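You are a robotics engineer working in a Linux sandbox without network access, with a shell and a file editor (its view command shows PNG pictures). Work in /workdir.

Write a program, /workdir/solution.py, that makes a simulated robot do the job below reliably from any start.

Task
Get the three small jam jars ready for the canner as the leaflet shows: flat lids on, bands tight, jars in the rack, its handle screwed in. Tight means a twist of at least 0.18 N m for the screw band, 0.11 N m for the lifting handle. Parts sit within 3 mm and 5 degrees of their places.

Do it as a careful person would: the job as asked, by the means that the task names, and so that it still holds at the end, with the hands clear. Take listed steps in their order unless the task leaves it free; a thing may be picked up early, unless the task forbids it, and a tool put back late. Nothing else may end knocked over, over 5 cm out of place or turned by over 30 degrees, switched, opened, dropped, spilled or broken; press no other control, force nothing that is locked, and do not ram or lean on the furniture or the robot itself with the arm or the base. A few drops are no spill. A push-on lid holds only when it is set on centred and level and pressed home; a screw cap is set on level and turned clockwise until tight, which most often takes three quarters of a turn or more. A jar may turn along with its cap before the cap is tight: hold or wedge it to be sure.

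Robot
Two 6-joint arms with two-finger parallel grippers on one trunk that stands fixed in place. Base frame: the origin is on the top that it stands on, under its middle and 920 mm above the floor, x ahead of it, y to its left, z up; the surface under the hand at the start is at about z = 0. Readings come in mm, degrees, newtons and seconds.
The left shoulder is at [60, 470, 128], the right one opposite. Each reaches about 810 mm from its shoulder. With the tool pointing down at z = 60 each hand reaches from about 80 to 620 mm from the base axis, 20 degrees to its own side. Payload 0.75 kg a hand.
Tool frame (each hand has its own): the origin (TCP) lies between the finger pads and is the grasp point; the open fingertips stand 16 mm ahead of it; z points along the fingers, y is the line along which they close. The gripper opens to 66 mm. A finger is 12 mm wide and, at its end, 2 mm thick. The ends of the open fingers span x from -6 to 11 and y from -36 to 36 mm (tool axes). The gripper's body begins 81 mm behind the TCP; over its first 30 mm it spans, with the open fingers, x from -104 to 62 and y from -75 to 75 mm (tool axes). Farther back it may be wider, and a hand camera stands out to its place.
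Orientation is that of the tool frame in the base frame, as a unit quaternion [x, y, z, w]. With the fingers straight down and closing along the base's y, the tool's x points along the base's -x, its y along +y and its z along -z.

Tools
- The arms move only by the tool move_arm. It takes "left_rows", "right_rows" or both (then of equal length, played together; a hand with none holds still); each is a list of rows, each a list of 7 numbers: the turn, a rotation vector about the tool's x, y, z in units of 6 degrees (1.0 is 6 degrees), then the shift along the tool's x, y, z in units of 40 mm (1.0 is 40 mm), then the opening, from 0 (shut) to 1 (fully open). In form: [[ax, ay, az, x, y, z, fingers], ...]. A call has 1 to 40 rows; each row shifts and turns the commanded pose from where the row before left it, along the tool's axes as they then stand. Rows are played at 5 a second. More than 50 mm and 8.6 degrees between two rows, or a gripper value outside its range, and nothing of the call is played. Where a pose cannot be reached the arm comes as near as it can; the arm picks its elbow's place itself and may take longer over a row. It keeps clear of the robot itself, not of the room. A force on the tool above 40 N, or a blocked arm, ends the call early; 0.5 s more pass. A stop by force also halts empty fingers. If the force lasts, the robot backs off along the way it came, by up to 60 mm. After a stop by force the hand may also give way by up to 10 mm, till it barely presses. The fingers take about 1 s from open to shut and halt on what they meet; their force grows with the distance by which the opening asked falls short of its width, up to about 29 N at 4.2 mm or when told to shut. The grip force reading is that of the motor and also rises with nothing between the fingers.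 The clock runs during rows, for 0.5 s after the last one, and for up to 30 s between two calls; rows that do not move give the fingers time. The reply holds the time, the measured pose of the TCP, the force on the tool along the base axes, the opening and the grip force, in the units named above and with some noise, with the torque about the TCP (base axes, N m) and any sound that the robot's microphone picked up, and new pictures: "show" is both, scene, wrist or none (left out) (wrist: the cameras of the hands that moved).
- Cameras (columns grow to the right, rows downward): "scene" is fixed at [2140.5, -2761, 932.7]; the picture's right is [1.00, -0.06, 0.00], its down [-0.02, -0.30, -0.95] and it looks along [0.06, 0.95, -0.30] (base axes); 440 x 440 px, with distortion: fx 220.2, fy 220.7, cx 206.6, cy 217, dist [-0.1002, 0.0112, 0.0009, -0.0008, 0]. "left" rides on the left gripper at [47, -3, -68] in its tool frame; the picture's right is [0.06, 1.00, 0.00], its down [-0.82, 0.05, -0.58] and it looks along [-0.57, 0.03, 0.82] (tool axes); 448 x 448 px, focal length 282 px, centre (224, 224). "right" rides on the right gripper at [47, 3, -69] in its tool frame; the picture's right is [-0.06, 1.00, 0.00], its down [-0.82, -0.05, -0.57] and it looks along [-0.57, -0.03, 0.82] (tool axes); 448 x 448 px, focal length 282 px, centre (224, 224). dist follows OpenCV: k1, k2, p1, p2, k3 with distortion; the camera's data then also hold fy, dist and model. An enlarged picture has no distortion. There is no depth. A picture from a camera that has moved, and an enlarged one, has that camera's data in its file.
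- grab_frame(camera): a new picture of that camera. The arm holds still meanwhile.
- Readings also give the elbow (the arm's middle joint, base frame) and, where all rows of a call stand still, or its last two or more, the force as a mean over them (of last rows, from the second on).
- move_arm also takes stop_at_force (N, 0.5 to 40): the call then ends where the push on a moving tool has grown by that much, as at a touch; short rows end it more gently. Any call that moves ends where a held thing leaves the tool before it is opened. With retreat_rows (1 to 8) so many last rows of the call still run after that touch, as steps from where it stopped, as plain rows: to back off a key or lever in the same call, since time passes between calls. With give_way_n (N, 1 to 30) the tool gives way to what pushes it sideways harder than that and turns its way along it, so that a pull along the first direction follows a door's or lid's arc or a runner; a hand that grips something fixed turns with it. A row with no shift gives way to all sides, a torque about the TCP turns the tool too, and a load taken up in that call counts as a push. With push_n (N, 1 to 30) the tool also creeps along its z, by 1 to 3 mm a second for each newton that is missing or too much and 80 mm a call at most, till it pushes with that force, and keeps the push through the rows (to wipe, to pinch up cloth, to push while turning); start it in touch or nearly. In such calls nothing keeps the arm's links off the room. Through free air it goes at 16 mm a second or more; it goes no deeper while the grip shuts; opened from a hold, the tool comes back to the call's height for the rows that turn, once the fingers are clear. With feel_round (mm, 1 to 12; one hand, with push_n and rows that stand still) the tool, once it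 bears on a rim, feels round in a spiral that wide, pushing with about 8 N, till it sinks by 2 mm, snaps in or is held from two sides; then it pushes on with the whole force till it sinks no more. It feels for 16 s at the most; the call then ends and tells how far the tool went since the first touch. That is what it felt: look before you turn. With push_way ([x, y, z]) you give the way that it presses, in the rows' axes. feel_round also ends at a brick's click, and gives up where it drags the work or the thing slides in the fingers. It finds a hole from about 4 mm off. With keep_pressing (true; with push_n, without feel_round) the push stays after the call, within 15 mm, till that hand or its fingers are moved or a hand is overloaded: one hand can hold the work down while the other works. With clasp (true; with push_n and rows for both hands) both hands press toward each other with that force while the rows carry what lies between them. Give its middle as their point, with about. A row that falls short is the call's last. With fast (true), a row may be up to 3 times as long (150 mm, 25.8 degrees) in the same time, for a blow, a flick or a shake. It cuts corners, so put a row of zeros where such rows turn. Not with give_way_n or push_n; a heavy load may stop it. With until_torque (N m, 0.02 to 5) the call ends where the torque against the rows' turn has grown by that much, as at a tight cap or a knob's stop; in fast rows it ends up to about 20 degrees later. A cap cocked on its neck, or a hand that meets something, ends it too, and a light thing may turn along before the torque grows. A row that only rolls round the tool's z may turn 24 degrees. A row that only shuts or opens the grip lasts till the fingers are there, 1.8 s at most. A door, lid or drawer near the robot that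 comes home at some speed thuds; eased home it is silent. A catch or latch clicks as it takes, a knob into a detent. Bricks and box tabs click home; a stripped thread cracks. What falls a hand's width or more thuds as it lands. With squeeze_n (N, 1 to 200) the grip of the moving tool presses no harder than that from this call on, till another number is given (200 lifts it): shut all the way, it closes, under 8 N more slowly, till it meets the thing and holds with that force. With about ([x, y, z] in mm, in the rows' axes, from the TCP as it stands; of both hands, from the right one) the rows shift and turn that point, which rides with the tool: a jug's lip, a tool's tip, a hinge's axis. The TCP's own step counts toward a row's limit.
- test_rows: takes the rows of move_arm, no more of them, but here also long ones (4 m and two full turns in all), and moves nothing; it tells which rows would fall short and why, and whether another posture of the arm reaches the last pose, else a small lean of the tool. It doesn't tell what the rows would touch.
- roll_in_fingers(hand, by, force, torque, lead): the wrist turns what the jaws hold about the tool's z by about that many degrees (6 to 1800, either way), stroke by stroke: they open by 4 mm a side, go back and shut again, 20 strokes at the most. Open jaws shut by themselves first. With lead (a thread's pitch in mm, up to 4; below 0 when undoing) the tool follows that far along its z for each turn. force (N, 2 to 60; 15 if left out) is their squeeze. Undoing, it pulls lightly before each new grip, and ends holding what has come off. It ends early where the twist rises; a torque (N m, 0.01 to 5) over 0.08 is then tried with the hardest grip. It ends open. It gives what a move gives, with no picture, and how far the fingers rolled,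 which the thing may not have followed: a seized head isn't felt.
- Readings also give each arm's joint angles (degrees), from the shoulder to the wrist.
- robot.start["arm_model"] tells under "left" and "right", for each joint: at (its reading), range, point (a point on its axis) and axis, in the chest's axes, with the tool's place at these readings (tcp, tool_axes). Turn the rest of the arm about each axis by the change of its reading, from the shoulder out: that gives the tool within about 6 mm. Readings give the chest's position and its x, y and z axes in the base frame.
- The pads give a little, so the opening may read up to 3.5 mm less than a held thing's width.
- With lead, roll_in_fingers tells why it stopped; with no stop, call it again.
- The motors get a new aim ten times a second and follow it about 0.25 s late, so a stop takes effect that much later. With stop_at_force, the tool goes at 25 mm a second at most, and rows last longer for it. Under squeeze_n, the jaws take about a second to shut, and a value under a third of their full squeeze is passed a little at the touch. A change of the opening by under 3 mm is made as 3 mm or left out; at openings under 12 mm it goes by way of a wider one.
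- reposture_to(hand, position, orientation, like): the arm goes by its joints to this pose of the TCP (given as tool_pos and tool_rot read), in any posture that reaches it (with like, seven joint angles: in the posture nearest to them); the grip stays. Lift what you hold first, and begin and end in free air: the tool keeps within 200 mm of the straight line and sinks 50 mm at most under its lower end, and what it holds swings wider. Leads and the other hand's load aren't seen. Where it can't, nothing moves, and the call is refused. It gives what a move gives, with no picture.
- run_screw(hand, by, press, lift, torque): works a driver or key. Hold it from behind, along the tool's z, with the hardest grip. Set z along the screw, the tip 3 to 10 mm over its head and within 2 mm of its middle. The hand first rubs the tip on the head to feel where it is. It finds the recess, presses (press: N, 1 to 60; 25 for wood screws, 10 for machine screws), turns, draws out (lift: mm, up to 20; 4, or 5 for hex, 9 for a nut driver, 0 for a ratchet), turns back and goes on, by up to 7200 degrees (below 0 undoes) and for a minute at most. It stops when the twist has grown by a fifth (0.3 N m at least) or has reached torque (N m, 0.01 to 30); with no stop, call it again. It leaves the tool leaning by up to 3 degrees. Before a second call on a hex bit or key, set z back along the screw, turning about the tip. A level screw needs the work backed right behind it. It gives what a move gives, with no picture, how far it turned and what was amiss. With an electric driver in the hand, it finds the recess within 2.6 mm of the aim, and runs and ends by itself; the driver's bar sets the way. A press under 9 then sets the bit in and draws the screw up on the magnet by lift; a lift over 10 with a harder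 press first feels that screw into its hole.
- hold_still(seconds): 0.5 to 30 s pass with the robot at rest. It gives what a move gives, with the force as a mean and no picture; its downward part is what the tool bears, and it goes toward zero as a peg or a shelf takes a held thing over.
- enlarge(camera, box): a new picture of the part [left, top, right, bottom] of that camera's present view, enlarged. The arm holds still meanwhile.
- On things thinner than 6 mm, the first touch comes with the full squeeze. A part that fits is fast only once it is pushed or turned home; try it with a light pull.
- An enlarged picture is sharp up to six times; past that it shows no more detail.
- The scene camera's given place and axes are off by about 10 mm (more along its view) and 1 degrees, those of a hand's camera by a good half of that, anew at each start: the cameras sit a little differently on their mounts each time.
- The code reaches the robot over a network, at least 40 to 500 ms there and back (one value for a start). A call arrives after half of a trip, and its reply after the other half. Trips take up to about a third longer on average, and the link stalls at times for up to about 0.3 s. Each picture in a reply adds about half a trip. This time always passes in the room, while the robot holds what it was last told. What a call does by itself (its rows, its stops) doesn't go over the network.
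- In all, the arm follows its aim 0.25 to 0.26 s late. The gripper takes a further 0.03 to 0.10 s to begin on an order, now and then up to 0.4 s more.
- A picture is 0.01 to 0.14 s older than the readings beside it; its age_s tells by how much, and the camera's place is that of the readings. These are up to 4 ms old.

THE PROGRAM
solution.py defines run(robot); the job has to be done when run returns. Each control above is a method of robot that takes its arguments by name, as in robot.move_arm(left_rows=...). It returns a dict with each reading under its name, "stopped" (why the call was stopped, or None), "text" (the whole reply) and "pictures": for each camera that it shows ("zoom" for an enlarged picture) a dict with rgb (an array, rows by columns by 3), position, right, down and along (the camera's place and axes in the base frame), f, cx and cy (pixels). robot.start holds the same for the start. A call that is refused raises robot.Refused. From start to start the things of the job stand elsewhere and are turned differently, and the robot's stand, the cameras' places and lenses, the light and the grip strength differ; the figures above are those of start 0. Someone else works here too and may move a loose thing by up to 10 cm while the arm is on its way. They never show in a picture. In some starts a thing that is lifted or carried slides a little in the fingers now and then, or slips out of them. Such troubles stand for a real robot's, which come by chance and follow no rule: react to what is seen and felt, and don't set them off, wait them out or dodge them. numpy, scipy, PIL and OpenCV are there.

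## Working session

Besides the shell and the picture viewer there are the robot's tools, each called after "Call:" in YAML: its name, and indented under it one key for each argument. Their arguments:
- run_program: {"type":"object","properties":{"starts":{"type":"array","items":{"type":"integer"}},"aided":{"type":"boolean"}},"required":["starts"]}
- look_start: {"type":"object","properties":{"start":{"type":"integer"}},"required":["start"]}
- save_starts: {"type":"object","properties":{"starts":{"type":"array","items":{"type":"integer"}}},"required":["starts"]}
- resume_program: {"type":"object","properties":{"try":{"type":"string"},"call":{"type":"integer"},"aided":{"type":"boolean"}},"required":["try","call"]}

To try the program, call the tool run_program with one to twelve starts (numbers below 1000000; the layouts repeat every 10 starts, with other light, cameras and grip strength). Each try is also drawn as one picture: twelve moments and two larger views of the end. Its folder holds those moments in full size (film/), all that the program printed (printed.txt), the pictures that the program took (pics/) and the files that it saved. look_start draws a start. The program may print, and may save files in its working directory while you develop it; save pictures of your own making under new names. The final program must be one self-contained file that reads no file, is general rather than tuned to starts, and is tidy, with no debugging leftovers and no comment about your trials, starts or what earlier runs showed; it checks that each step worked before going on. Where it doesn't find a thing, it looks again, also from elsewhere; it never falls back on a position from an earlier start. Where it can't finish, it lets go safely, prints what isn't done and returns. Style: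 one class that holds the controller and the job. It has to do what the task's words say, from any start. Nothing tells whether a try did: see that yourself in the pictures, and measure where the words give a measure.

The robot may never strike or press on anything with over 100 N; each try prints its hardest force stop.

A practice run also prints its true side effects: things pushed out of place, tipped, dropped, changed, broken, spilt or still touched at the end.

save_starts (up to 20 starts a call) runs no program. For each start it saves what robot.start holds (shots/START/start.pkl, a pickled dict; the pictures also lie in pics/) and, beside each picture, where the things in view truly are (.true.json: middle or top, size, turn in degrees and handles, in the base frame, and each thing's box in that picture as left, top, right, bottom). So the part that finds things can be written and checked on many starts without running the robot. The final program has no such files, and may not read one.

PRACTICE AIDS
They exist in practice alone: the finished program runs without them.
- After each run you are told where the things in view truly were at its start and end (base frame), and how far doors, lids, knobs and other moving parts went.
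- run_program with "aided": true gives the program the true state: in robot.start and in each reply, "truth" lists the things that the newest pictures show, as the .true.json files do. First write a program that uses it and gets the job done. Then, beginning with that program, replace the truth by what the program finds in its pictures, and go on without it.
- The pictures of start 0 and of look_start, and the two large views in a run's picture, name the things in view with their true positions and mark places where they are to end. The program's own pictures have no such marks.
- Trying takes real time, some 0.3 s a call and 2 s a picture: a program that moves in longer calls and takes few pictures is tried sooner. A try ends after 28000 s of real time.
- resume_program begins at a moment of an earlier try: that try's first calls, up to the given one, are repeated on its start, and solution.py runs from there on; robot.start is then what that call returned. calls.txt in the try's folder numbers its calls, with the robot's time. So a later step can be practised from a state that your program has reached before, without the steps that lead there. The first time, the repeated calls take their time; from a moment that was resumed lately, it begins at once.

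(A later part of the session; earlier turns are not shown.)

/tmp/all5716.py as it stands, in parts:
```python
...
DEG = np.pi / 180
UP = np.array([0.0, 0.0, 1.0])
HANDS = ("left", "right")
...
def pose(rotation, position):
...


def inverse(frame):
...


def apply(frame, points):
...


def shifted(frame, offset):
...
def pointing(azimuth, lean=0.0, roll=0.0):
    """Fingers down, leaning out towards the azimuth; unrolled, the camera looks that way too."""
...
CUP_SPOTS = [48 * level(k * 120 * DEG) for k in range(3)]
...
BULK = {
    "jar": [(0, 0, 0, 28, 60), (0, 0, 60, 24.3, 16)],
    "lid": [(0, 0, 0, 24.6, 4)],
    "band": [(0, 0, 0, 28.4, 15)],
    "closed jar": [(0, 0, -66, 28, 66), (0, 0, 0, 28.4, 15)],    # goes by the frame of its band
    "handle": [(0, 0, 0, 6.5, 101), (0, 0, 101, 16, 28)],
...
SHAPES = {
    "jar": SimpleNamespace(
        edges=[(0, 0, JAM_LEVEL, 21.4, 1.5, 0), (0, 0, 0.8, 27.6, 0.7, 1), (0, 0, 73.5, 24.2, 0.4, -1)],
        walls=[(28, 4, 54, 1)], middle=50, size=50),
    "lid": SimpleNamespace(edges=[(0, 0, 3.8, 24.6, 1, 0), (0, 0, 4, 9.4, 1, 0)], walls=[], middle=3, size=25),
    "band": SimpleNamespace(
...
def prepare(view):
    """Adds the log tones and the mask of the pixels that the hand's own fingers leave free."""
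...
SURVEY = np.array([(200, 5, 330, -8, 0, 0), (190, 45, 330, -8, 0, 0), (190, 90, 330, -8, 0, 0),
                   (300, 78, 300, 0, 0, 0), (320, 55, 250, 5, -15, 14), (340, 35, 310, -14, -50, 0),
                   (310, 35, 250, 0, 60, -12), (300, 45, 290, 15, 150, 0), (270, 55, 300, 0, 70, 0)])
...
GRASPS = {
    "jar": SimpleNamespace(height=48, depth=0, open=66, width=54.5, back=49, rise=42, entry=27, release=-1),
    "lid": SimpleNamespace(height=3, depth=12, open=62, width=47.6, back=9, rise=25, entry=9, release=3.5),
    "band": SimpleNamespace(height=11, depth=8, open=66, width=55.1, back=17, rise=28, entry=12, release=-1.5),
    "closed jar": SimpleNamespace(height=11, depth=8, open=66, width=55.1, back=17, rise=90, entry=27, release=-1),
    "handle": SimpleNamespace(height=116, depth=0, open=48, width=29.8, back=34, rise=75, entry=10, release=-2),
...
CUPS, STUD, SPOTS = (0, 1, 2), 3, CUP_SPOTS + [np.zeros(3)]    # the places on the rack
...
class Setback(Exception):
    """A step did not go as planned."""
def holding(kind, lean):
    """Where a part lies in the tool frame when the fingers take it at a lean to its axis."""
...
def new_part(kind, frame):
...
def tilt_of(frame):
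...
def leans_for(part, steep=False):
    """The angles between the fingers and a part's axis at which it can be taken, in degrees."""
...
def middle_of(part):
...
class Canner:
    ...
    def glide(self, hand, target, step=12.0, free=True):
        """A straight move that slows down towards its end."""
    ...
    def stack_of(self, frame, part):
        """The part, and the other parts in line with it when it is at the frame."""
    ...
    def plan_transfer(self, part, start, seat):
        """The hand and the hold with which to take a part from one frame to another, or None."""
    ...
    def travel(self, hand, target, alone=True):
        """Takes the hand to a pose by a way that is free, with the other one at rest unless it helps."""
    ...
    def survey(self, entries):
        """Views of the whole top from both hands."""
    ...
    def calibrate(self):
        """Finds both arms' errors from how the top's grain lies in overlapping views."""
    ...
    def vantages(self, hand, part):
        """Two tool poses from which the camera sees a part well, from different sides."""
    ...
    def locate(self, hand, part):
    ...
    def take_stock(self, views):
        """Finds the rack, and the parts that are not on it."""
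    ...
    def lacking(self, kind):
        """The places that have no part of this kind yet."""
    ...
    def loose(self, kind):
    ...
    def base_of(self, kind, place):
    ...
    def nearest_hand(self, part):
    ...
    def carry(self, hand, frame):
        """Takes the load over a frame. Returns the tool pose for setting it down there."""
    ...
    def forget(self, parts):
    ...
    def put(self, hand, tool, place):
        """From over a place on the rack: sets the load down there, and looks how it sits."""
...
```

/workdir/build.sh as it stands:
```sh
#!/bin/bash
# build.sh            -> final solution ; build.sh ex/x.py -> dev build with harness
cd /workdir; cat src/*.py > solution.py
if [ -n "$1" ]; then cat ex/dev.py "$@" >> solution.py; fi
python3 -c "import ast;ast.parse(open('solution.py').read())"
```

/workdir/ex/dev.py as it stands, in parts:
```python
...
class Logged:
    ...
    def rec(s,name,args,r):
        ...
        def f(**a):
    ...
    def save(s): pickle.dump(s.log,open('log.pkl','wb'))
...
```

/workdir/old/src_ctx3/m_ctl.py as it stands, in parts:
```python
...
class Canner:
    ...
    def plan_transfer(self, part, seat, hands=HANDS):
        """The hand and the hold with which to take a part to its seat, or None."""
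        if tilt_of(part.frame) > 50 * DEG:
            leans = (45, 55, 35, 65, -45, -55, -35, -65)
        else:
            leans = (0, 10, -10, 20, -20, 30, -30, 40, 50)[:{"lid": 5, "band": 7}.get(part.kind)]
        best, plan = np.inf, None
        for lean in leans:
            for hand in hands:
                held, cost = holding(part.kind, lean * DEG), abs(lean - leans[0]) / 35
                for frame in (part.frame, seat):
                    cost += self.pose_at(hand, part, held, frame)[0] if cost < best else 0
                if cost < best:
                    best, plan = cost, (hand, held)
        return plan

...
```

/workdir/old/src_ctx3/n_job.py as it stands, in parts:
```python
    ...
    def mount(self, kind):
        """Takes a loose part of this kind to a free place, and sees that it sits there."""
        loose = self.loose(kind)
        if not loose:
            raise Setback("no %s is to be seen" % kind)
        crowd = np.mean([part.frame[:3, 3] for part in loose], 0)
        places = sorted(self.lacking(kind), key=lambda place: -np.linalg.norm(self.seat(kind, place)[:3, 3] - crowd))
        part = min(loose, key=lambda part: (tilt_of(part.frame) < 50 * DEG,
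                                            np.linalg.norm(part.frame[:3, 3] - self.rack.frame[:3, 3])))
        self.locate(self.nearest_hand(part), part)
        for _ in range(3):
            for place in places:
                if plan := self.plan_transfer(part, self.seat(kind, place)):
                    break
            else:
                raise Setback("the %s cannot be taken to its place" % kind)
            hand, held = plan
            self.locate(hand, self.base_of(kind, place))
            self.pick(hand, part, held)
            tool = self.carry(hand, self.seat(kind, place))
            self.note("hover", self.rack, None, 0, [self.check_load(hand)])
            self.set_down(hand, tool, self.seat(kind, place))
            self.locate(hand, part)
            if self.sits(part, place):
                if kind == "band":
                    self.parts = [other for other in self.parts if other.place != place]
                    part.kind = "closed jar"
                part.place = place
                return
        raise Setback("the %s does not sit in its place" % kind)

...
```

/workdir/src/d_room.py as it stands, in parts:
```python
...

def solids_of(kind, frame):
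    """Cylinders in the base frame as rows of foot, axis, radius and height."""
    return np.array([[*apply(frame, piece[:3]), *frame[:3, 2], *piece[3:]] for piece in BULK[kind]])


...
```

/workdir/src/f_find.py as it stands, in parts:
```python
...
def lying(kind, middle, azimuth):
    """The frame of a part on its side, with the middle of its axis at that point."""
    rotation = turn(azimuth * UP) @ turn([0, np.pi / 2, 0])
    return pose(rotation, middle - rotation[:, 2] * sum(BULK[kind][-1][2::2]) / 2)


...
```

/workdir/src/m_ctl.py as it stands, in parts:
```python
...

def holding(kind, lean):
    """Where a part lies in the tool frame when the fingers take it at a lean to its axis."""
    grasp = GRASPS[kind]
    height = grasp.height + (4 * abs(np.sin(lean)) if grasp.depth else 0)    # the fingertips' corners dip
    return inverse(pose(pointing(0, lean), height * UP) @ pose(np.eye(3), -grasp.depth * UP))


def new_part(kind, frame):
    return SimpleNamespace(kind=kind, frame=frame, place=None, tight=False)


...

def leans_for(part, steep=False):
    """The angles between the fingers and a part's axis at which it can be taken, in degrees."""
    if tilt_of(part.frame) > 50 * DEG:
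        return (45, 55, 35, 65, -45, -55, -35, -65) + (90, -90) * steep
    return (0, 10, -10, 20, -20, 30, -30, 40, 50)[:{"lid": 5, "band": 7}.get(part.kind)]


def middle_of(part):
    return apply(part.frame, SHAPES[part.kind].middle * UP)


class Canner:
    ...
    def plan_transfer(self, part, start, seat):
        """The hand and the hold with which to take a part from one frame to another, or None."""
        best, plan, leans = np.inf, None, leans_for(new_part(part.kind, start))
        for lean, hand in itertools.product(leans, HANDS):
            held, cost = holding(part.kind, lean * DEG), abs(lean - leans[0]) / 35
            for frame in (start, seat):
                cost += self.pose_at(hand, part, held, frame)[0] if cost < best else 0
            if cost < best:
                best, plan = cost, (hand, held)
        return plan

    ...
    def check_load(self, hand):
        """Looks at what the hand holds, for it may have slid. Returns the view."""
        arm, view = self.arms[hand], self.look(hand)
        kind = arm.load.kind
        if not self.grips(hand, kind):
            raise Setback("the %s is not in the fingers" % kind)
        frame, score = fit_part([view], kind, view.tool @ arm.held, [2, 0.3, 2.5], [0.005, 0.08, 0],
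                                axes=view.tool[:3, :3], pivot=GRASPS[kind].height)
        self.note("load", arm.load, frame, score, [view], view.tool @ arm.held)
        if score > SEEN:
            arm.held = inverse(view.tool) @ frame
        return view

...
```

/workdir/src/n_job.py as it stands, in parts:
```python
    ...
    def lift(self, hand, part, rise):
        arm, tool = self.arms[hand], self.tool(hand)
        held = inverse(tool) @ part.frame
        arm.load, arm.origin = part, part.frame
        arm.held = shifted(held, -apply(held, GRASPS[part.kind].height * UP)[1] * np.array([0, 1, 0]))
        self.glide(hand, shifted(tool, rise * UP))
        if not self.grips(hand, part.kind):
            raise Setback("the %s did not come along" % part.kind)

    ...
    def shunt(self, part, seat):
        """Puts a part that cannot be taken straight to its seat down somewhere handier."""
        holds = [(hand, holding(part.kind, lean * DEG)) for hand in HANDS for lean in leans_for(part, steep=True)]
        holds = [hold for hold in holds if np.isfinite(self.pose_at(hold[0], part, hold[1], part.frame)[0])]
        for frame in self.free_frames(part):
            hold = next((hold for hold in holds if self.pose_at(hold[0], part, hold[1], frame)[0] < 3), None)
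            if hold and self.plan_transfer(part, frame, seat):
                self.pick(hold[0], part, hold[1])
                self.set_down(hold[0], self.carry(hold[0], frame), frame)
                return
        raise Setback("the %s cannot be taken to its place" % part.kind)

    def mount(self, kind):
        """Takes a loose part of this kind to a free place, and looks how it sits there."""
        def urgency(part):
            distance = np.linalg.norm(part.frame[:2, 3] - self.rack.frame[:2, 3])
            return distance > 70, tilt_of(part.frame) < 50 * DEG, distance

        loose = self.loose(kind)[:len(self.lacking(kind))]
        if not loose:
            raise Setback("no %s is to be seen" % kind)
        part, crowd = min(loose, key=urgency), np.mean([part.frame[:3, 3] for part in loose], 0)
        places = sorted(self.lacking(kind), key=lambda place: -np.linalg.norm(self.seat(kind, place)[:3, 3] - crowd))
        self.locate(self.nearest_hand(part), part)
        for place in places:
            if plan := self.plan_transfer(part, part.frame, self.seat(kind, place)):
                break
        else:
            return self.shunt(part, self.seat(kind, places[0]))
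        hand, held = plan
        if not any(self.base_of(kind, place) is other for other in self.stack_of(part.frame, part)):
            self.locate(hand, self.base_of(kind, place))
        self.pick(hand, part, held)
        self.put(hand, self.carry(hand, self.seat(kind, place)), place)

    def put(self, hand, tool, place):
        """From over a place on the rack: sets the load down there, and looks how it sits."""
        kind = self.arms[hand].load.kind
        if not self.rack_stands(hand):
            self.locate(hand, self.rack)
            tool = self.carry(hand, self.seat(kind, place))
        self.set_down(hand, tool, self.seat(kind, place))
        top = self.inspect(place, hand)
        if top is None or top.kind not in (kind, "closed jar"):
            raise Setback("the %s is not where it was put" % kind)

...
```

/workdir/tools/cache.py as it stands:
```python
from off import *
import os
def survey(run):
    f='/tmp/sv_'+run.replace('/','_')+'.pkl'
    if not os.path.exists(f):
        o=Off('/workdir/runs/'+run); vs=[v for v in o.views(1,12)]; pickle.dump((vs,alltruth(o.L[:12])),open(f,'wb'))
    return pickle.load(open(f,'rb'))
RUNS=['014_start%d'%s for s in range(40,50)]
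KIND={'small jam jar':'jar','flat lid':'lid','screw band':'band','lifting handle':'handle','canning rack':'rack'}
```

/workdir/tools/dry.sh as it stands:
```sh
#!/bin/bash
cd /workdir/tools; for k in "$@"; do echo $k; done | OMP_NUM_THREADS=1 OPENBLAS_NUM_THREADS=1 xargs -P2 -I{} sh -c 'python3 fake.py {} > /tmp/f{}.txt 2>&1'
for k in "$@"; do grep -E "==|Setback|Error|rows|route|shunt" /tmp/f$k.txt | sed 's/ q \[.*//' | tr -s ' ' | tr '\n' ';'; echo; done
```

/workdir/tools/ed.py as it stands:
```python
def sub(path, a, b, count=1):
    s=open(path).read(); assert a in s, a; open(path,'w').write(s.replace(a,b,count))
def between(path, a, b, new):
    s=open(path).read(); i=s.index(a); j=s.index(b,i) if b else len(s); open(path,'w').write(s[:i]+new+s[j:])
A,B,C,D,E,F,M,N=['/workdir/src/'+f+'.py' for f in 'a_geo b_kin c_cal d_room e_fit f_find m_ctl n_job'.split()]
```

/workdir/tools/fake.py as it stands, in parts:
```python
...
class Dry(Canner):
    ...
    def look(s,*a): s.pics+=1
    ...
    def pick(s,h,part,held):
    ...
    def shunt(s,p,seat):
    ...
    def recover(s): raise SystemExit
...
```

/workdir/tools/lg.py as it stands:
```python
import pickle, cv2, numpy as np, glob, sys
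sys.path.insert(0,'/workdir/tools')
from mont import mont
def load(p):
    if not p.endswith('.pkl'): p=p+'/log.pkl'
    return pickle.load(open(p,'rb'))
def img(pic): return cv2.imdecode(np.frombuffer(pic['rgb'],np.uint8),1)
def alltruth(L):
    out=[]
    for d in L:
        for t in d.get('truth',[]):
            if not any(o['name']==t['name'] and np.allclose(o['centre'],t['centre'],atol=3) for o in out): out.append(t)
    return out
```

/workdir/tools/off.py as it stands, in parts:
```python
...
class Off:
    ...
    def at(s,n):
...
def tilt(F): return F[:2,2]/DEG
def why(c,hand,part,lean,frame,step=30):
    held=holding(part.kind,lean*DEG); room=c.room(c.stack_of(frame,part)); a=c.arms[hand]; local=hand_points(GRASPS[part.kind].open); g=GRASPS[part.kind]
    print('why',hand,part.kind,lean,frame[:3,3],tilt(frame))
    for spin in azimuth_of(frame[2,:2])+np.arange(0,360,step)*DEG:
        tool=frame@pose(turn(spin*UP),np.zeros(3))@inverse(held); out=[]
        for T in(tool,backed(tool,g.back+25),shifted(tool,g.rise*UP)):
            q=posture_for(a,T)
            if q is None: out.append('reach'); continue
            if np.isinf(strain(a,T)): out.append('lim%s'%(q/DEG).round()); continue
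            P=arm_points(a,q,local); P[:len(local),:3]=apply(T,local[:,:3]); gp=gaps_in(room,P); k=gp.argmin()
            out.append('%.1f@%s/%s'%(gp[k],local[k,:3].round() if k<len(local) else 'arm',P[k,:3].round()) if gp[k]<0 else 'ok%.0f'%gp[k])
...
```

```bash
cd /workdir/tools && cat > t_.py <<'E'
from ed import *
between(M,'def holding(','def new_part','''def holding(kind, lean, lower=0):
    """Where a part lies in the tool frame when the fingers take it at a lean to its axis."""
    grasp = GRASPS[kind]
    height = grasp.height - lower if np.cos(lean) > -0.8 else HEIGHT[kind] - grasp.height
    if grasp.depth and abs(np.cos(lean)) > 0.8:    # the fingertips' corners dip
        height += 4 * abs(np.sin(lean)) * np.sign(np.cos(lean))
    return inverse(pose(pointing(0, lean), height * UP) @ pose(np.eye(3), -grasp.depth * UP))


def grip_height(kind, held):
    """How high on a part's axis the fingers have it."""
    return apply(inverse(held), GRASPS[kind].depth * UP)[2]


''')
between(M,'def leans_for(','def middle_of','''def holds_for(kind, frame, for_seat=True):
    """The ways to hold a part that lies like this, each with its cost: those in which it can
    be set on its seat, or all."""
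    if tilt_of(frame) < 50 * DEG:
        leans = (0, 10, -10, 20, -20, 30, -30, 40, 50)[:{"lid": 5, "band": 7}.get(kind)]
    elif tilt_of(frame) > 130 * DEG:
        leans = () if for_seat else (180, 170, -170, 160, -160, 150, -150)
    else:
        leans = (45, 55, 35, 65, -45, -55, -35, -65) * (not GRASPS[kind].depth)
        leans += () if for_seat else (90, -90, 115, -115, 135, -135, 65, -65)
    lowers = (0, 26) if kind == "jar" and not for_seat else (0,)
    return [(abs(abs(lean) - abs(leans[0])) / 35 + (lean < -30) + lower / 30, holding(kind, lean * DEG, lower))
            for lower in lowers for lean in leans]


''')
between(M,'        best, plan, leans =','            for frame in (start, seat)','''        best, plan = np.inf, None
        for (cost, held), hand in itertools.product(holds_for(part.kind, start), HANDS):
''')
sub(M,'pivot=GRASPS[kind].height)','pivot=grip_height(kind, arm.held))')
sub(N,'-apply(held, GRASPS[part.kind].height * UP)[1]','-apply(held, grip_height(part.kind, held) * UP)[1]')
sub(N,'''        holds = [(hand, holding(part.kind, lean * DEG)) for hand in HANDS for lean in leans_for(part, steep=True)]
''','''        holds = [(hand, held) for hand in HANDS for _, held in holds_for(part.kind, part.frame, for_seat=False)]
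''')
sub(D,'\n\ndef solids_of','''HEIGHT = {kind: pieces[-1][2] + pieces[-1][4] for kind, pieces in BULK.items()}


def solids_of''')
sub(F,'sum(BULK[kind][-1][2::2]) / 2','HEIGHT[kind] / 2')
E
python3 t_.py; V=1 ./dry.sh 46 49; grep -h -A1 "pick.*jar" /tmp/f46.txt | head -12
cat >> ../ex/dev.py <<'E'
class Dropper(Logged):
    """opens the fingers in the middle of a carry: s.drop = rows with a load still to go"""
    drop=None
    def move_arm(s,**a):
        c=s.owner; hit=False
        for h in HANDS:
            rows=a.get(h+'_rows')
            if rows and s.drop is not None and c.arms[h].load is not None and c.arms[h].opening==0 and np.abs(np.array(rows)[:,:6]).sum()>0.05:
                if s.drop<len(rows):
                    k=s.drop; w=min(1,(GRASPS[c.arms[h].load.kind].width+9)/66); rows=[list(r) for r in rows[:k+3]]
                    for r in rows[k:]: r[6]=w
                    rows+=[[0]*6+[w]]*2
                    a={h+'_rows':rows}; s.drop=None; hit=c.arms[h].load.kind; hand=h; break
                s.drop-=len(rows)
        r=s.r.move_arm(**a); s.rec('move_arm',a,r)
        if hit:
            b={hand+'_rows':[[0]*7]*2}; r=s.r.move_arm(**b); s.rec('move_arm',b,r); r=dict(r,stopped='injected: the held thing left the tool'); print('drop',hit,len(s.log)-1,r[hand+'_tool_pos'])
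        return r
E
cat > ../ex/z1.py <<'E'


class Dev(Canner):
    notes=[]
    def view_of(s,h,p):
        v=Canner.view_of(s,h,p); v.n=len(s.robot.log)-1; return v
    def note(s,what,part,frame,score,views,extra=None):
        s.notes.append(dict(what=what,n=len(s.robot.log)-1,kind=part and part.kind,guess=part and part.frame,frame=frame,score=score,views=[(v.n,v.hand) for v in views],extra=extra,
            screens=s.screens(part) if part else None,parts=[(p.kind,p.frame,p.place) for p in s.parts],boards=s.boards,stands=s.stands,tight=[p.tight for p in s.parts]))
KIND={'small jam jar':'jar','flat lid':'lid','screw band':'band','lifting handle':'handle'}
def guarded(c,f,*a):
    try: f(*a); return True
    except (Setback,c.robot.Refused) as e:
        if 'injected' not in str(e): print('setback',e,len(c.robot.log))
        for _ in range(2):
            try: c.recover(); break
            except Setback as e: print('rec',e)
def dropone(c,R,rng,part,place,z):
    seat=pose(np.eye(3),apply(c.rack.frame,SPOTS[place]+z*UP))
    c.locate(c.nearest_hand(part),part)
    hand,held=c.plan_transfer(part,part.frame,seat) or (None,None)
    if hand is None: raise Setback('no plan')
    R.drop=int(rng.integers(3,{'lid':19,'band':25,'handle':30,'jar':30}[part.kind]))
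    try:
        c.pick(hand,part,held); tool=c.carry(hand,seat); R.drop=0
        c.glide(hand,shifted(tool,GRASPS[part.kind].entry*UP))
    finally: R.drop=None; c.forget([part])
def record(c,R,kinds):
    n0=len(R.log); vs=c.survey(SURVEY); c.note('survey',None,None,0,vs)
    for h in HANDS: guarded(c,c.rest,h)
    ring=[]
    for h in HANDS:
        for k in range(3):
            p=new_part('lid',pose(np.eye(3),apply(c.rack.frame,-1.7*CUP_SPOTS[k]+10*UP)))
            try:
                for T in c.vantages(h,p): c.travel(h,T); ring.append(c.look(h))
            except Setback: pass
    c.note('ring',None,None,0,ring)
    T=[]
    for d in R.log[n0:]:
        for t in d.get('truth',[]):
            if KIND.get(t['name']) in kinds and all(t['name']!=u['name'] or np.linalg.norm(np.subtract(t['centre'],u['centre']))>3 for u in T): T.append(t)
    for t in T:
        k=KIND[t['name']]; print(k,t['centre'],t['tilt'],round(np.linalg.norm(np.subtract(t['centre'],c.rack.frame[:3,3])[:2])))
        p=new_part(k,pose(np.eye(3),np.array(t['centre'])-SHAPES[k].middle*UP)); h=c.nearest_hand(p); vs=[]
        try:
            for V in c.vantages(h,p): c.travel(h,V); vs.append(c.look(h,middle_of(p),SHAPES[k].size+25))
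        except Setback as e: print('  ',e)
        c.note('close',p,None,0,vs,t)
def body(c,R):
    rng=np.random.default_rng(int(abs(R.start['left_tool_pos'][0]*10+R.start['right_tool_pos'][1]*1000)))
    c.take_stock(c.calibrate())
    for _ in range(6):
        if c.lacking('jar') and not guarded(c,c.mount,'jar'): guarded(c,lambda:c.take_stock(c.survey(SURVEY)))
    for kind,z in (('lid',82),('band',80),('handle',28.5)):
        for i,part in enumerate(c.loose(kind)): guarded(c,dropone,c,R,rng,part,STUD if kind=='handle' else i%3,z)
    record(c,R,('lid','band','handle'))
def run(robot):
    R=Dropper(robot); c=Dev(R); R.owner=c
    try: body(c,R)
    finally: R.save(); pickle.dump(c.notes,open('notes.pkl','wb'))
E
cd ..; ./build.sh ex/z1.py
```

```text
== 46; File "/workdir/tools/fake.py", line 34, in shunt; t=time.time(); Canner.shunt(s,p,seat); print(' shunted to',middle_of(p).round(),p.frame[:3,2].round(2),round(time.time()-t)); File "/tmp/all5743.py", line 1469, in shunt; raise Setback("the %s cannot be taken to its place" % part.kind);off.Setback: the jar cannot be taken to its place;rows 47 calls 3 pics 2 cpu 19;
== 49; shunted to [ 51. 194. 27.] [1. 0. 0.] 4;rows 4153 calls 292 pics 107 cpu 74;
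```

```bash
cd /workdir/tools && sed -i 's/def why(c,hand,part,lean,frame,step=30):/def why(c,hand,part,lean,frame,step=30,lower=0):/; s/held=holding(part.kind,lean\*DEG);/held=holding(part.kind,lean*DEG,lower);/' off.py && cat > t_.py <<'E'
from cache import *
vs,T=survey('014_start46'); o=Off('../runs/014_start46'); c=o.c
for v in vs: prepare(v)
o.at(11); c.take_stock(vs)
p=[p for p in c.parts if p.kind=='jar' and tilt_of(p.frame)>1][0]
for lean in (115,135): why(c,'right',p,lean,p.frame,180,26)
E
python3 t_.py
```

```text
why right jar 115 [ 206.04 -374.62   29.89] [ -7.95 -56.74]
  -180 lim[ 46.  78. 119. -24. 140.  14.] lim[ 50.  89. 102. -24. 145.   8.] lim[ 46.  69. 127. -25. 141.  13.]
  0 -5.1@[-18. -63. -45.]/[ 141. -385.   78.] ok28 ok2
why right jar 135 [ 206.04 -374.62   29.89] [ -7.95 -56.74]
  -180 lim[ 53.  68. 118. -27. 129.   2.] lim[ 58.  78. 101. -26. 136.  -3.] lim[ 53.  60. 124. -28. 131.   1.]
  0 -12.0@[  32.  -75. -100.]/[ 142. -294.   78.] ok12 ok4
```

```bash
cd /workdir/tools && cat > t_.py <<'E'
from ed import *
sub(M,'(90, -90, 115, -115, 135, -135, 65, -65)','(90, -90, 110, -110, 125, -125, 140, -140, 65, -65)')
between(N,'        part, crowd = min(loose','    def put(','''        crowd = np.mean([part.frame[:3, 3] for part in loose], 0)
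        places = sorted(self.lacking(kind), key=lambda place: -np.linalg.norm(self.seat(kind, place)[:3, 3] - crowd))
        for part in sorted(loose, key=urgency):
            self.locate(self.nearest_hand(part), part)
            for place in places:
                if plan := self.plan_transfer(part, part.frame, self.seat(kind, place)):
                    return self.transfer(*plan, part, place)
            if self.shunt(part, self.seat(kind, places[0])):
                return
        raise Setback("the %s cannot be taken to its place" % kind)

    def transfer(self, hand, held, part, place):
        base = self.base_of(part.kind, place)
        if not any(base is other for other in self.stack_of(part.frame, part)):
            self.locate(hand, base)
        self.pick(hand, part, held)
        self.put(hand, self.carry(hand, self.seat(part.kind, place)), place)

''')
sub(N,'''                return
        raise Setback("the %s cannot be taken to its place" % part.kind)
''','''                return True
        return False
''')
sub('fake.py','''t=time.time(); Canner.shunt(s,p,seat); print('   shunted to',middle_of(p).round(),p.frame[:3,2].round(2),round(time.time()-t))''','''t=time.time(); ok=Canner.shunt(s,p,seat); print('   shunted',ok,middle_of(p).round(),p.frame[:3,2].round(2),round(time.time()-t)); return ok''')
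E
python3 t_.py; ./dry.sh 46; grep -h -A1 "pick.*jar" /tmp/f46.txt | head -12; cd ..; ./build.sh ex/z1.py
```

```text
== 46; shunted False [ 199. -424. 30.] [-0.14 -0.99 -0.01] 1; shunted False [ 199. -424. 30.] [-0.14 -0.99 -0.01] 1; shunted True [ 199. -287. 37.] [ 0. 1. -0.] 3;rows 4339 calls 295 pics 111 cpu 69;
   pick right jar [290. -19.   0.] lean 0 q [64. 33. 68. -1. 79.  2.]
   shunted False [ 199. -424.   30.] [-0.14 -0.99 -0.01] 1
   pick right jar [ 123. -287.   10.] lean 0 q [ 72. -26. 140.  -1.  65.  30.]
   pick right jar [ 206. -375.   30.] lean 125 q [ 50.  -7. 139. -19.  80. 154.]
   shunted True [ 199. -287.   37.] [ 0.  1. -0.] 3
   pick right jar [ 199. -337.   37.] lean 65 q [ 58.   2. 123.  -6.  82. -34.]
   pick left lid [132. 119.  24.] lean 10    pick left lid [217. 119.  24.] lean 0    pick left lid [ 47. 118.  24.] lean 0    pick left band [-11. 197.   5.] lean -10    screw right 320
```

Call:
run_program:
  starts: [60,61,62,63,64,65,66,67,68,69]
  aided: true

```text
start 60: the program ran to its end; ended at 979 s after 465 calls; force stops 0; side effects: none; picture: runs/025_start60/film.png
truly, at the start (base frame, mm): canning rack middle [157.0, -18.0, 17.0], turned 93.0 degrees; flat lid middle [256.0, 160.0, 26.0], turned 96.0 degrees; jam board middle [187.0, -243.0, 20.0], turned 97.0 degrees; band board middle [166.0, 200.0, 12.0], turned 96.0 degrees
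truly, at the end (base frame, mm): canning rack middle [157.0, -18.0, 17.0], turned 93.0 degrees; small jam jar middle [109.0, -21.0, 46.0], turned -56.0 degrees; flat lid middle [327.0, 83.0, 2.0], turned 156.0 degrees; small jam jar middle [179.0, 25.0, 46.0], turned 25.0 degrees; flat lid middle [179.0, 24.0, 84.0], turned 77.0 degrees; small jam jar middle [182.0, -58.0, 46.0], turned 152.0 degrees; flat lid middle [81.0, 138.0, 26.0], turned 94.0 degrees; screw band middle [104.0, 294.0, 16.0], turned 66.0 degrees; screw band middle [-17.0, 254.0, 8.0], turned 81.0 degrees; lifting handle middle [145.0, -187.0, 75.0], turned 102.0 degrees; jam board middle [187.0, -243.0, 20.0], turned 97.0 degrees; band board middle [166.0, 200.0, 12.0], turned 96.0 degrees
drop lid 177 [96.3, 89.2, 87.5]
drop lid 205 [173.4, 16.5, 107.2]
drop lid 231 [140.2, -10.5, 123.0]
drop band 257 [21.0, 187.1, 75.5]
drop band 281 [100.1, 274.0, 57.8]
drop band 307 [201.9, 302.5, 62.2]
drop handle 333 [134.8, -187.7, 192.5]
lid [327.0, 83.0, 2.0] 0 202
lid [179.0, 24.0, 84.0] 0 51
lid [81.0, 138.0, 26.0] 0 173
band [104.0, 294.0, 16.0] 19 318
band [209.0, 336.0, 8.0] 0 360
band [-17.0, 254.0, 8.0] 0 322
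handle [145.0, -187.0, 75.0] 0 167

start 61: the program crashed; ended at 151 s after 57 calls; force stops 0; side effects: wj jam2 is still touched; picture: runs/025_start61/film.png
truly, at the start (base frame, mm): canning rack middle [260.0, -73.0, 17.0], turned -99.0 degrees; flat lid middle [256.0, -235.0, 26.0], turned -90.0 degrees; flat lid middle [341.0, -235.0, 26.0], turned -90.0 degrees; screw band middle [263.0, -420.0, 8.0], turned 165.0 degrees; screw band middle [348.0, -311.0, 18.0], turned 59.0 degrees; band board middle [256.0, -285.0, 12.0], turned -90.0 degrees; canning rack leaflet middle [575.0, -245.0, 133.0], turned -86.0 degrees
truly, at the end (base frame, mm): canning rack middle [260.0, -73.0, 17.0], turned -100.0 degrees; flat lid middle [171.0, -235.0, 26.0], turned -90.0 degrees; flat lid middle [256.0, -235.0, 26.0], turned -90.0 degrees; small jam jar middle [229.0, -108.0, 62.0], turned -110.0 degrees; flat lid middle [341.0, -235.0, 26.0], turned -90.0 degrees; screw band middle [263.0, -420.0, 8.0], turned 165.0 degrees; screw band middle [348.0, -311.0, 18.0], turned 59.0 degrees; band board middle [256.0, -285.0, 12.0], turned -90.0 degrees; canning rack leaflet middle [575.0, -245.0, 133.0], turned -86.0 degrees
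ne 1496, in transfer
    self.put(hand, self.carry(hand, self.seat(part.kind, place)), place)
    ~~~~~~~~^^^^^^^^^^^^^^^^^^^^^^^^^^^^^^^^^^^^^^^^^^^^^^^^^^^^^^^^^^^^
  File "solution.py", line 1504, in put
    self.set_down(hand, tool, self.seat(kind, place))
    ~~~~~~~~~~~~~^^^^^^^^^^^^^^^^^^^^^^^^^^^^^^^^^^^^
  File "solution.py", line 1394, in set_down
    self.settle(hand, entry, 0.5, arm.held[:3, 3])
    ~~~~~~~~~~~^^^^^^^^^^^^^^^^^^^^^^^^^^^^^^^^^^^
  File "solution.py", line 997, in settle
    raise Setback("the hand is held off its place")
<run_path>.Setback: the hand is held off its place

During handling of the above exception, another exception occurred:

Traceback (most recent call last):
  File "solution.py", line 1843, in run
    try: body(c,R)
         ~~~~^^^^^
  File "solution.py", line 1837, in body
    if c.lacking('jar') and not guarded(c,c.mount,'jar'): guarded(c,lambda:c.take_stock(c.survey(SURVEY)))
                                ~~~~~~~^^^^^^^^^^^^^^^^^
  File "solution.py", line 1799, in guarded
    try: c.recover(); break
         ~~~~~~~~~^^
  File "solution.py", line 1676, in recover
    self.set_down(hand, self.carry(hand, arm.origin), arm.origin)
                        ~~~~~~~~~~^^^^^^^^^^^^^^^^^^
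  File "solution.py", line 1381, in carry
    self.travel(hand, shifted(tool, GRASPS[arm.load.kind].rise * UP))
    ~~~~~~~~~~~^^^^^^^^^^^^^^^^^^^^^^^^^^^^^^^^^^^^^^^^^^^^^^^^^^^^^^
  File "solution.py", line 1136, in travel
    self.drive(hand, chosen)
    ~~~~~~~~~~^^^^^^^^^^^^^^
  File "solution.py", line 962, in drive
    self.play({hand: commands + commands[-1:]}, **options)
    ~~~~~~~~~^^^^^^^^^^^^^^^^^^^^^^^^^^^^^^^^^^^^^^^^^^^^^
  File "solution.py", line 901, in play
    reply = self.call("move_arm", **{hand + "_rows": rows[hand][first:first + 40] for hand in rows}, **options)
  File "solution.py", line 870, in call
    reply = getattr(self.robot, control)(**arguments)
  File "solution.py", line 1780, in move_arm
    r=s.r.move_arm(**a); s.rec('move_arm',a,r)
Refused: row 1 steps farther than a row can; nothing moved

start 62: the program ran to its end; ended at 1147 s after 580 calls; force stops 0; side effects: none; picture: runs/025_start62/film.png
truly, at the start (base frame, mm): canning rack middle [144.0, -30.0, 17.0], turned 90.0 degrees; screw band middle [207.0, 302.0, 8.0], turned 92.0 degrees; jam board middle [161.0, -232.0, 20.0], turned 91.0 degrees; band board middle [110.0, 191.0, 12.0], turned 80.0 degrees
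truly, at the end (base frame, mm): canning rack middle [196.0, 28.0, 19.0], turned -18.0 degrees; small jam jar middle [210.0, 71.0, 51.0], turned 30.0 degrees; flat lid middle [153.0, 122.0, 21.0], turned -68.0 degrees; small jam jar middle [150.0, 17.0, 49.0], turned -148.0 degrees; small jam jar middle [229.0, -10.0, 47.0], turned 21.0 degrees; lifting handle middle [197.0, 25.0, 95.0], turned -163.0 degrees; band board middle [106.0, 195.0, 12.0], turned 80.0 degrees; jam board middle [161.0, -232.0, 20.0], turned 91.0 degrees; canning rack leaflet middle [-169.0, 137.0, 133.0], turned 88.0 degrees
setback the jar did not come along 38
drop lid 218 [121.5, 97.0, 148.2]
drop lid 244 [160.1, 8.5, 125.0]
drop lid 268 [90.5, 138.7, 67.0]
drop band 294 [8.8, 312.1, 48.9]
drop band 320 [197.7, 125.3, 108.8]
drop band 347 [70.5, 124.8, 106.3]
drop handle 374 [147.2, -41.6, 187.4]
lid [158.0, 118.0, 22.0] 157 147
lid [98.0, 143.0, 26.0] 0 178
lid [159.0, 168.0, 12.0] 180 197
band [203.0, 211.0, 18.0] 0 246
band [27.0, 336.0, 8.0] 0 383
band [15.0, 162.0, 19.0] 2 231
handle [144.0, -30.0, 93.0] 0 3
handle [125.0, -41.0, 106.0] 12 25
handle [251.0, 22.0, 95.0] 2 116
handle [195.0, 24.0, 95.0] 2 71
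lid [153.0, 122.0, 21.0] 158 150
lid [95.0, 147.0, 26.0] 0 183
lid [155.0, 172.0, 12.0] 180 200
band [199.0, 214.0, 18.0] 0 248
band [11.0, 166.0, 19.0] 2 237
handle [199.0, 25.0, 96.0] 3 75

start 63: the program ran to its end; ended at 869 s after 461 calls; force stops 0; side effects: none; picture: runs/025_start63/film.png
truly, at the start (base frame, mm): flat lid middle [197.0, -278.0, 26.0], turned -88.0 degrees; small jam jar middle [244.0, 280.0, 42.0], turned -140.0 degrees; flat lid middle [282.0, -275.0, 26.0], turned -88.0 degrees; small jam jar middle [271.0, 190.0, 48.0], turned -90.0 degrees; flat lid middle [367.0, -273.0, 26.0], turned -88.0 degrees; screw band middle [418.0, -451.0, 8.0], turned 11.0 degrees; screw band middle [405.0, -113.0, 8.0], turned 150.0 degrees; band board middle [284.0, -325.0, 12.0], turned -88.0 degrees; canning rack leaflet middle [578.0, -264.0, 133.0], turned -88.0 degrees
truly, at the end (base frame, mm): 
drop lid 188 [363.7, -205.1, 89.0]
drop lid 214 [272.9, -92.9, 122.2]
drop lid 238 [199.8, -281.0, 65.8]
drop band 264 [310.9, -73.8, 124.9]
drop band 288 [187.4, -355.3, 56.8]
drop band 314 [249.6, -126.5, 126.0]
drop handle 341 [261.7, -72.2, 220.3]
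lid [203.0, -278.0, 26.0] 0 217
lid [220.0, -178.0, 2.0] 0 116
band [181.0, -355.0, 18.0] 0 297
handle [271.0, -151.0, 15.0] 90 82
lid [368.0, -272.0, 26.0] 0 228
band [373.0, -166.0, 8.0] 180 146

start 64: the program ran to its end; ended at 1292 s after 661 calls; force stops 0; side effects: none; picture: runs/025_start64/film.png
truly, at the start (base frame, mm): canning rack middle [271.0, -66.0, 17.0], turned -90.0 degrees; flat lid middle [242.0, -252.0, 26.0], turned -76.0 degrees; flat lid middle [325.0, -232.0, 26.0], turned -76.0 degrees; screw band middle [222.0, -343.0, 18.0], turned 18.0 degrees; screw band middle [194.0, -454.0, 8.0], turned -114.0 degrees; screw band middle [316.0, -382.0, 18.0], turned 68.0 degrees; band board middle [254.0, -301.0, 12.0], turned -76.0 degrees; canning rack leaflet middle [572.0, -278.0, 133.0], turned -85.0 degrees
truly, at the end (base frame, mm): canning rack middle [270.0, -65.0, 17.0], turned -90.0 degrees; small jam jar middle [246.0, -108.0, 46.0], turned -60.0 degrees; small jam jar middle [245.0, -22.0, 46.0], turned 164.0 degrees; flat lid middle [320.0, -67.0, 86.0], turned -62.0 degrees; small jam jar middle [318.0, -65.0, 46.0], turned -119.0 degrees; flat lid middle [243.0, -116.0, 86.0], turned -57.0 degrees; screw band middle [245.0, -22.0, 88.0], turned -87.0 degrees; screw band middle [265.0, -307.0, 32.0], turned -38.0 degrees; screw band middle [270.0, -281.0, 25.0], turned 139.0 degrees; lifting handle middle [266.0, -49.0, 38.0], turned -71.0 degrees; jam board middle [208.0, 151.0, 20.0], turned -99.0 degrees; band board middle [254.0, -301.0, 12.0], turned -76.0 degrees; canning rack leaflet middle [572.0, -278.0, 133.0], turned -85.0 degrees
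setback the jar is not where it was 133
setback the jar does not go down into its place 234
Could not put back the jar: the jar does not go down into its place
drop lid 362 [313.5, -60.8, 125.7]
drop lid 388 [156.8, -221.0, 82.7]
drop lid 415 [238.7, -102.6, 105.1]
drop band 441 [323.1, -330.3, 88.3]
drop band 467 [240.0, -19.2, 131.5]
drop band 493 [282.6, -272.8, 100.1]
drop handle 525 [264.4, -60.5, 179.6]
lid [320.0, -67.0, 86.0] 3 54
lid [240.0, -116.0, 86.0] 11 54
band [246.0, -23.0, 88.0] 0 50
band [270.0, -281.0, 25.0] 16 213
handle [265.0, -62.0, 62.0] 39 7
lid [155.0, -273.0, 26.0] 0 233
band [265.0, -307.0, 32.0] 32 239
handle [266.0, -49.0, 38.0] 73 19

start 65: the program ran to its end; ended at 1158 s after 486 calls; force stops 0; side effects: none; picture: runs/025_start65/film.png
truly, at the start (base frame, mm): flat lid middle [256.0, -235.0, 26.0], turned -90.0 degrees; flat lid middle [341.0, -235.0, 26.0], turned -90.0 degrees; screw band middle [360.0, -416.0, 8.0], turned 7.0 degrees; screw band middle [399.0, -140.0, 8.0], turned 147.0 degrees; band board middle [256.0, -285.0, 12.0], turned -90.0 degrees; canning rack leaflet middle [574.0, -265.0, 133.0], turned -93.0 degrees
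truly, at the end (base frame, mm): canning rack middle [256.0, -71.0, 17.0], turned -90.0 degrees; small jam jar middle [305.0, -72.0, 46.0], turned -5.0 degrees; flat lid middle [184.0, -194.0, 12.0], turned -82.0 degrees; small jam jar middle [232.0, -32.0, 46.0], turned 158.0 degrees; flat lid middle [305.0, -72.0, 84.0], turned -104.0 degrees; flat lid middle [277.0, -165.0, 8.0], turned 146.0 degrees; screw band middle [306.0, -324.0, 18.0], turned -175.0 degrees; screw band middle [401.0, -137.0, 8.0], turned 146.0 degrees; lifting handle middle [203.0, 21.0, 12.0], turned -95.0 degrees; jam board middle [202.0, 151.0, 20.0], turned -93.0 degrees; band board middle [256.0, -285.0, 12.0], turned -90.0 degrees; canning rack leaflet middle [574.0, -265.0, 133.0], turned -93.0 degrees
drop lid 179 [303.5, -76.1, 106.4]
drop lid 205 [188.9, -179.2, 123.7]
drop lid 231 [232.6, -115.3, 124.3]
drop band 258 [347.0, -260.6, 101.7]
drop band 287 [387.6, -103.5, 93.3]
drop band 313 [135.1, -330.8, 64.6]
drop handle 344 [259.7, -34.2, 221.2]
lid [305.0, -72.0, 84.0] 0 43
lid [277.0, -165.0, 8.0] 167 94
band [306.0, -324.0, 18.0] 180 256
handle [262.0, 4.0, 58.0] 31 76
lid [184.0, -194.0, 12.0] 0 145
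band [118.0, -341.0, 14.0] 13 305
band [401.0, -137.0, 8.0] 0 153
handle [202.0, 22.0, 12.0] 85 112

start 66: the program crashed; ended at 359 s after 154 calls; force stops 0; side effects: wj jam0 is still touched; picture: runs/025_start66/film.png
truly, at the start (base frame, mm): canning rack middle [151.0, -44.0, 17.0], turned 90.0 degrees; small jam jar middle [205.0, -414.0, 28.0], turned 173.0 degrees; small jam jar middle [125.0, -286.0, 48.0], turned 90.0 degrees; band board middle [130.0, 169.0, 12.0], turned 91.0 degrees; jam board middle [160.0, -247.0, 20.0], turned 90.0 degrees
truly, at the end (base frame, mm): canning rack middle [151.0, -44.0, 17.0], turned 90.0 degrees; small jam jar middle [209.0, -277.0, 65.0], turned 91.0 degrees; flat lid middle [216.0, 120.0, 26.0], turned 91.0 degrees; small jam jar middle [175.0, -3.0, 46.0], turned -69.0 degrees; screw band middle [255.0, 252.0, 14.0], turned 91.0 degrees; lifting handle middle [126.0, -186.0, 75.0], turned 90.0 degrees; jam board middle [160.0, -247.0, 20.0], turned 90.0 degrees; band board middle [130.0, 169.0, 12.0], turned 91.0 degrees
Traceback (most recent call last):
  File "solution.py", line 1843, in run
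    try: body(c,R)
         ~~~~^^^^^
  File "solution.py", line 1837, in body
    if c.lacking('jar') and not guarded(c,c.mount,'jar'): guarded(c,lambda:c.take_stock(c.survey(SURVEY)))
                                ~~~~~~~^^^^^^^^^^^^^^^^^
  File "solution.py", line 1795, in guarded
    try: f(*a); return True
         ~^^^^
  File "solution.py", line 1487, in mount
    if self.shunt(part, self.seat(kind, places[0])):
       ~~~~~~~~~~^^^^^^^^^^^^^^^^^^^^^^^^^^^^^^^^^^
  File "solution.py", line 1467, in shunt
    self.set_down(hold[0], self.carry(hold[0], frame), frame)
    ~~~~~~~~~~~~~^^^^^^^^^^^^^^^^^^^^^^^^^^^^^^^^^^^^^^^^^^^^
  File "solution.py", line 1388, in set_down
    self.check_load(hand)
    ~~~~~~~~~~~~~~~^^^^^^
  File "solution.py", line 1278, in check_load
    frame, score = fit_part([view], kind, view.tool @ arm.held, [2, 0.3, 2.5], [0.005, 0.08, 0],
                   ~~~~~~~~^^^^^^^^^^^^^^^^^^^^^^^^^^^^^^^^^^^^^^^^^^^^^^^^^^^^^^^^^^^^^^^^^^^^^
  File "solution.py", line 584, in fit_part
    profiles = [p for p in (edge_profiles(view, kind, frame, reach, screens) for view in views) if p]
                           ^^^^^^^^^^^^^^^^^^^^^^^^^^^^^^^^^^^^^^^^^^^^^^^^^^^^^^^^^^^^^^^^^^^^
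  File "solution.py", line 584, in <genexpr>
    profiles = [p for p in (edge_profiles(view, kind, frame, reach, screens) for view in views) if p]
                            ~~~~~~~~~~~~~^^^^^^^^^^^^^^^^^^^^^^^^^^^^^^^^^^^
  File "solution.py", line 534, in edge_profiles
    shown = cv2.remap(view.free, pixels[None].astype(np.float32), None, cv2.INTER_NEAREST)[0] > 0
            ~~~~~~~~~^^^^^^^^^^^^^^^^^^^^^^^^^^^^^^^^^^^^^^^^^^^^^^^^^^^^^^^^^^^^^^^^^^^^^
cv2.error: OpenCV(4.12.0) /io/opencv/modules/imgproc/src/imgwarp.cpp:1703: error: (-215:Assertion failed) !_map1.empty() in function 'remap'

start 67: the program ran to its end; ended at 1073 s after 479 calls; force stops 0; side effects: none; picture: runs/025_start67/film.png
truly, at the start (base frame, mm): canning rack middle [150.0, -32.0, 17.0], turned 90.0 degrees; flat lid middle [260.0, 198.0, 26.0], turned 108.0 degrees; screw band middle [262.0, 282.0, 18.0], turned 121.0 degrees; band board middle [164.0, 219.0, 12.0], turned 108.0 degrees; jam board middle [189.0, -237.0, 20.0], turned 89.0 degrees
truly, at the end (base frame, mm): canning rack middle [150.0, -32.0, 17.0], turned 90.0 degrees; small jam jar middle [174.0, 11.0, 46.0], turned 103.0 degrees; flat lid middle [207.0, 65.0, 2.0], turned 87.0 degrees; small jam jar middle [173.0, -73.0, 46.0], turned -67.0 degrees; screw band middle [309.0, 90.0, 8.0], turned 134.0 degrees; screw band middle [-37.0, 159.0, 8.0], turned -179.0 degrees; canning rack leaflet middle [-168.0, 150.0, 133.0], turned 88.0 degrees; band board middle [164.0, 219.0, 12.0], turned 108.0 degrees; jam board middle [189.0, -237.0, 20.0], turned 89.0 degrees
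drop lid 188 [153.6, 88.4, 111.3]
drop lid 215 [175.5, 6.3, 122.8]
drop lid 243 [111.5, 28.7, 115.7]
drop band 269 [252.3, 14.6, 119.2]
drop band 295 [98.3, 77.2, 115.9]
drop band 319 [133.2, 320.5, 54.9]
drop handle 345 [157.9, -183.7, 200.4]
lid [207.0, 65.0, 2.0] 0 112
lid [159.0, 78.0, 2.0] 0 111
lid [128.0, 72.0, 7.0] 14 108
band [309.0, 90.0, 8.0] 0 199
band [128.0, 324.0, 14.0] 14 358
handle [154.0, -176.0, 75.0] 0 143
band [-37.0, 159.0, 8.0] 0 270

start 68: the program ran to its end; ended at 1267 s after 609 calls; force stops 0; side effects: none; picture: runs/025_start68/film.png
truly, at the start (base frame, mm): flat lid middle [341.0, -235.0, 26.0], turned -90.0 degrees; screw band middle [382.0, -421.0, 8.0], turned 113.0 degrees; band board middle [256.0, -285.0, 12.0], turned -90.0 degrees; canning rack leaflet middle [555.0, -242.0, 133.0], turned -84.0 degrees
truly, at the end (base frame, mm): canning rack middle [240.0, -72.0, 17.0], turned -88.0 degrees; small jam jar middle [214.0, -32.0, 46.0], turned 49.0 degrees; flat lid middle [215.0, -32.0, 84.0], turned -71.0 degrees; small jam jar middle [216.0, -115.0, 46.0], turned -160.0 degrees; flat lid middle [256.0, -179.0, 9.0], turned -53.0 degrees; small jam jar middle [289.0, -70.0, 46.0], turned -136.0 degrees; flat lid middle [342.0, -235.0, 26.0], turned -90.0 degrees; screw band middle [304.0, -168.0, 29.0], turned 37.0 degrees; screw band middle [331.0, -126.0, 12.0], turned 121.0 degrees; lifting handle middle [261.0, -95.0, 34.0], turned -162.0 degrees; band board middle [256.0, -285.0, 12.0], turned -90.0 degrees; canning rack leaflet middle [555.0, -242.0, 133.0], turned -84.0 degrees; jam board middle [241.0, 140.0, 20.0], turned -88.0 degrees
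setback the jar is not where it was 34
drop lid 291 [266.1, -163.7, 108.9]
drop lid 317 [215.7, -33.4, 122.6]
drop lid 343 [342.4, -236.3, 65.8]
drop band 369 [287.5, -76.5, 129.7]
drop band 396 [195.4, -321.6, 96.8]
drop band 423 [215.7, -118.5, 111.0]
drop handle 449 [233.6, -72.2, 224.3]
lid [216.0, -32.0, 84.0] 0 45
lid [259.0, -165.0, 7.0] 16 97
lid [342.0, -235.0, 26.0] 0 194
band [221.0, -342.0, 18.0] 0 273
band [289.0, -169.0, 29.0] 101 111
band [319.0, -128.0, 13.0] 11 98
handle [238.0, -70.0, 61.0] 40 3
band [304.0, -168.0, 29.0] 68 117
band [331.0, -126.0, 12.0] 9 107
handle [261.0, -95.0, 34.0] 100 33
lid [256.0, -179.0, 9.0] 20 110

start 69: the program ran to its end; ended at 994 s after 482 calls; force stops 0; side effects: none; picture: runs/025_start69/film.png
truly, at the start (base frame, mm): canning rack middle [280.0, -28.0, 17.0], turned -91.0 degrees; flat lid middle [255.0, -207.0, 26.0], turned -96.0 degrees; flat lid middle [339.0, -215.0, 26.0], turned -96.0 degrees; screw band middle [178.0, -341.0, 18.0], turned -136.0 degrees; screw band middle [265.0, -391.0, 8.0], turned -159.0 degrees; screw band middle [398.0, -316.0, 8.0], turned -19.0 degrees; band board middle [250.0, -256.0, 12.0], turned -96.0 degrees; canning rack leaflet middle [580.0, -227.0, 133.0], turned -92.0 degrees
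truly, at the end (base frame, mm): canning rack middle [280.0, -28.0, 17.0], turned -91.0 degrees; small jam jar middle [257.0, 14.0, 46.0], turned -8.0 degrees; flat lid middle [168.0, -196.0, 26.0], turned -100.0 degrees; small jam jar middle [254.0, -69.0, 46.0], turned 106.0 degrees; flat lid middle [330.0, -27.0, 85.0], turned -92.0 degrees; small jam jar middle [327.0, -28.0, 46.0], turned -117.0 degrees; flat lid middle [305.0, -115.0, 9.0], turned 118.0 degrees; screw band middle [196.0, -321.0, 18.0], turned -137.0 degrees; screw band middle [197.0, -407.0, 8.0], turned -159.0 degrees; screw band middle [323.0, -126.0, 15.0], turned 56.0 degrees; lifting handle middle [240.0, 132.0, 75.0], turned -99.0 degrees; jam board middle [216.0, 199.0, 20.0], turned -100.0 degrees; band board middle [250.0, -256.0, 12.0], turned -96.0 degrees; canning rack leaflet middle [580.0, -227.0, 133.0], turned -92.0 degrees
drop lid 196 [329.6, -32.9, 102.8]
drop lid 224 [296.4, -98.1, 120.0]
drop lid 252 [197.9, -161.9, 92.5]
setback the band is not where it was 272
drop band 299 [314.3, -84.6, 122.4]
drop band 325 [225.3, -258.3, 94.8]
drop handle 352 [241.4, 138.1, 203.5]
lid [168.0, -196.0, 26.0] 0 203
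lid [330.0, -27.0, 85.0] 4 46
lid [305.0, -115.0, 9.0] 165 88
band [196.0, -321.0, 18.0] 0 305
band [197.0, -407.0, 8.0] 0 387
band [323.0, -126.0, 15.0] 165 104
handle [240.0, 132.0, 75.0] 0 167
```

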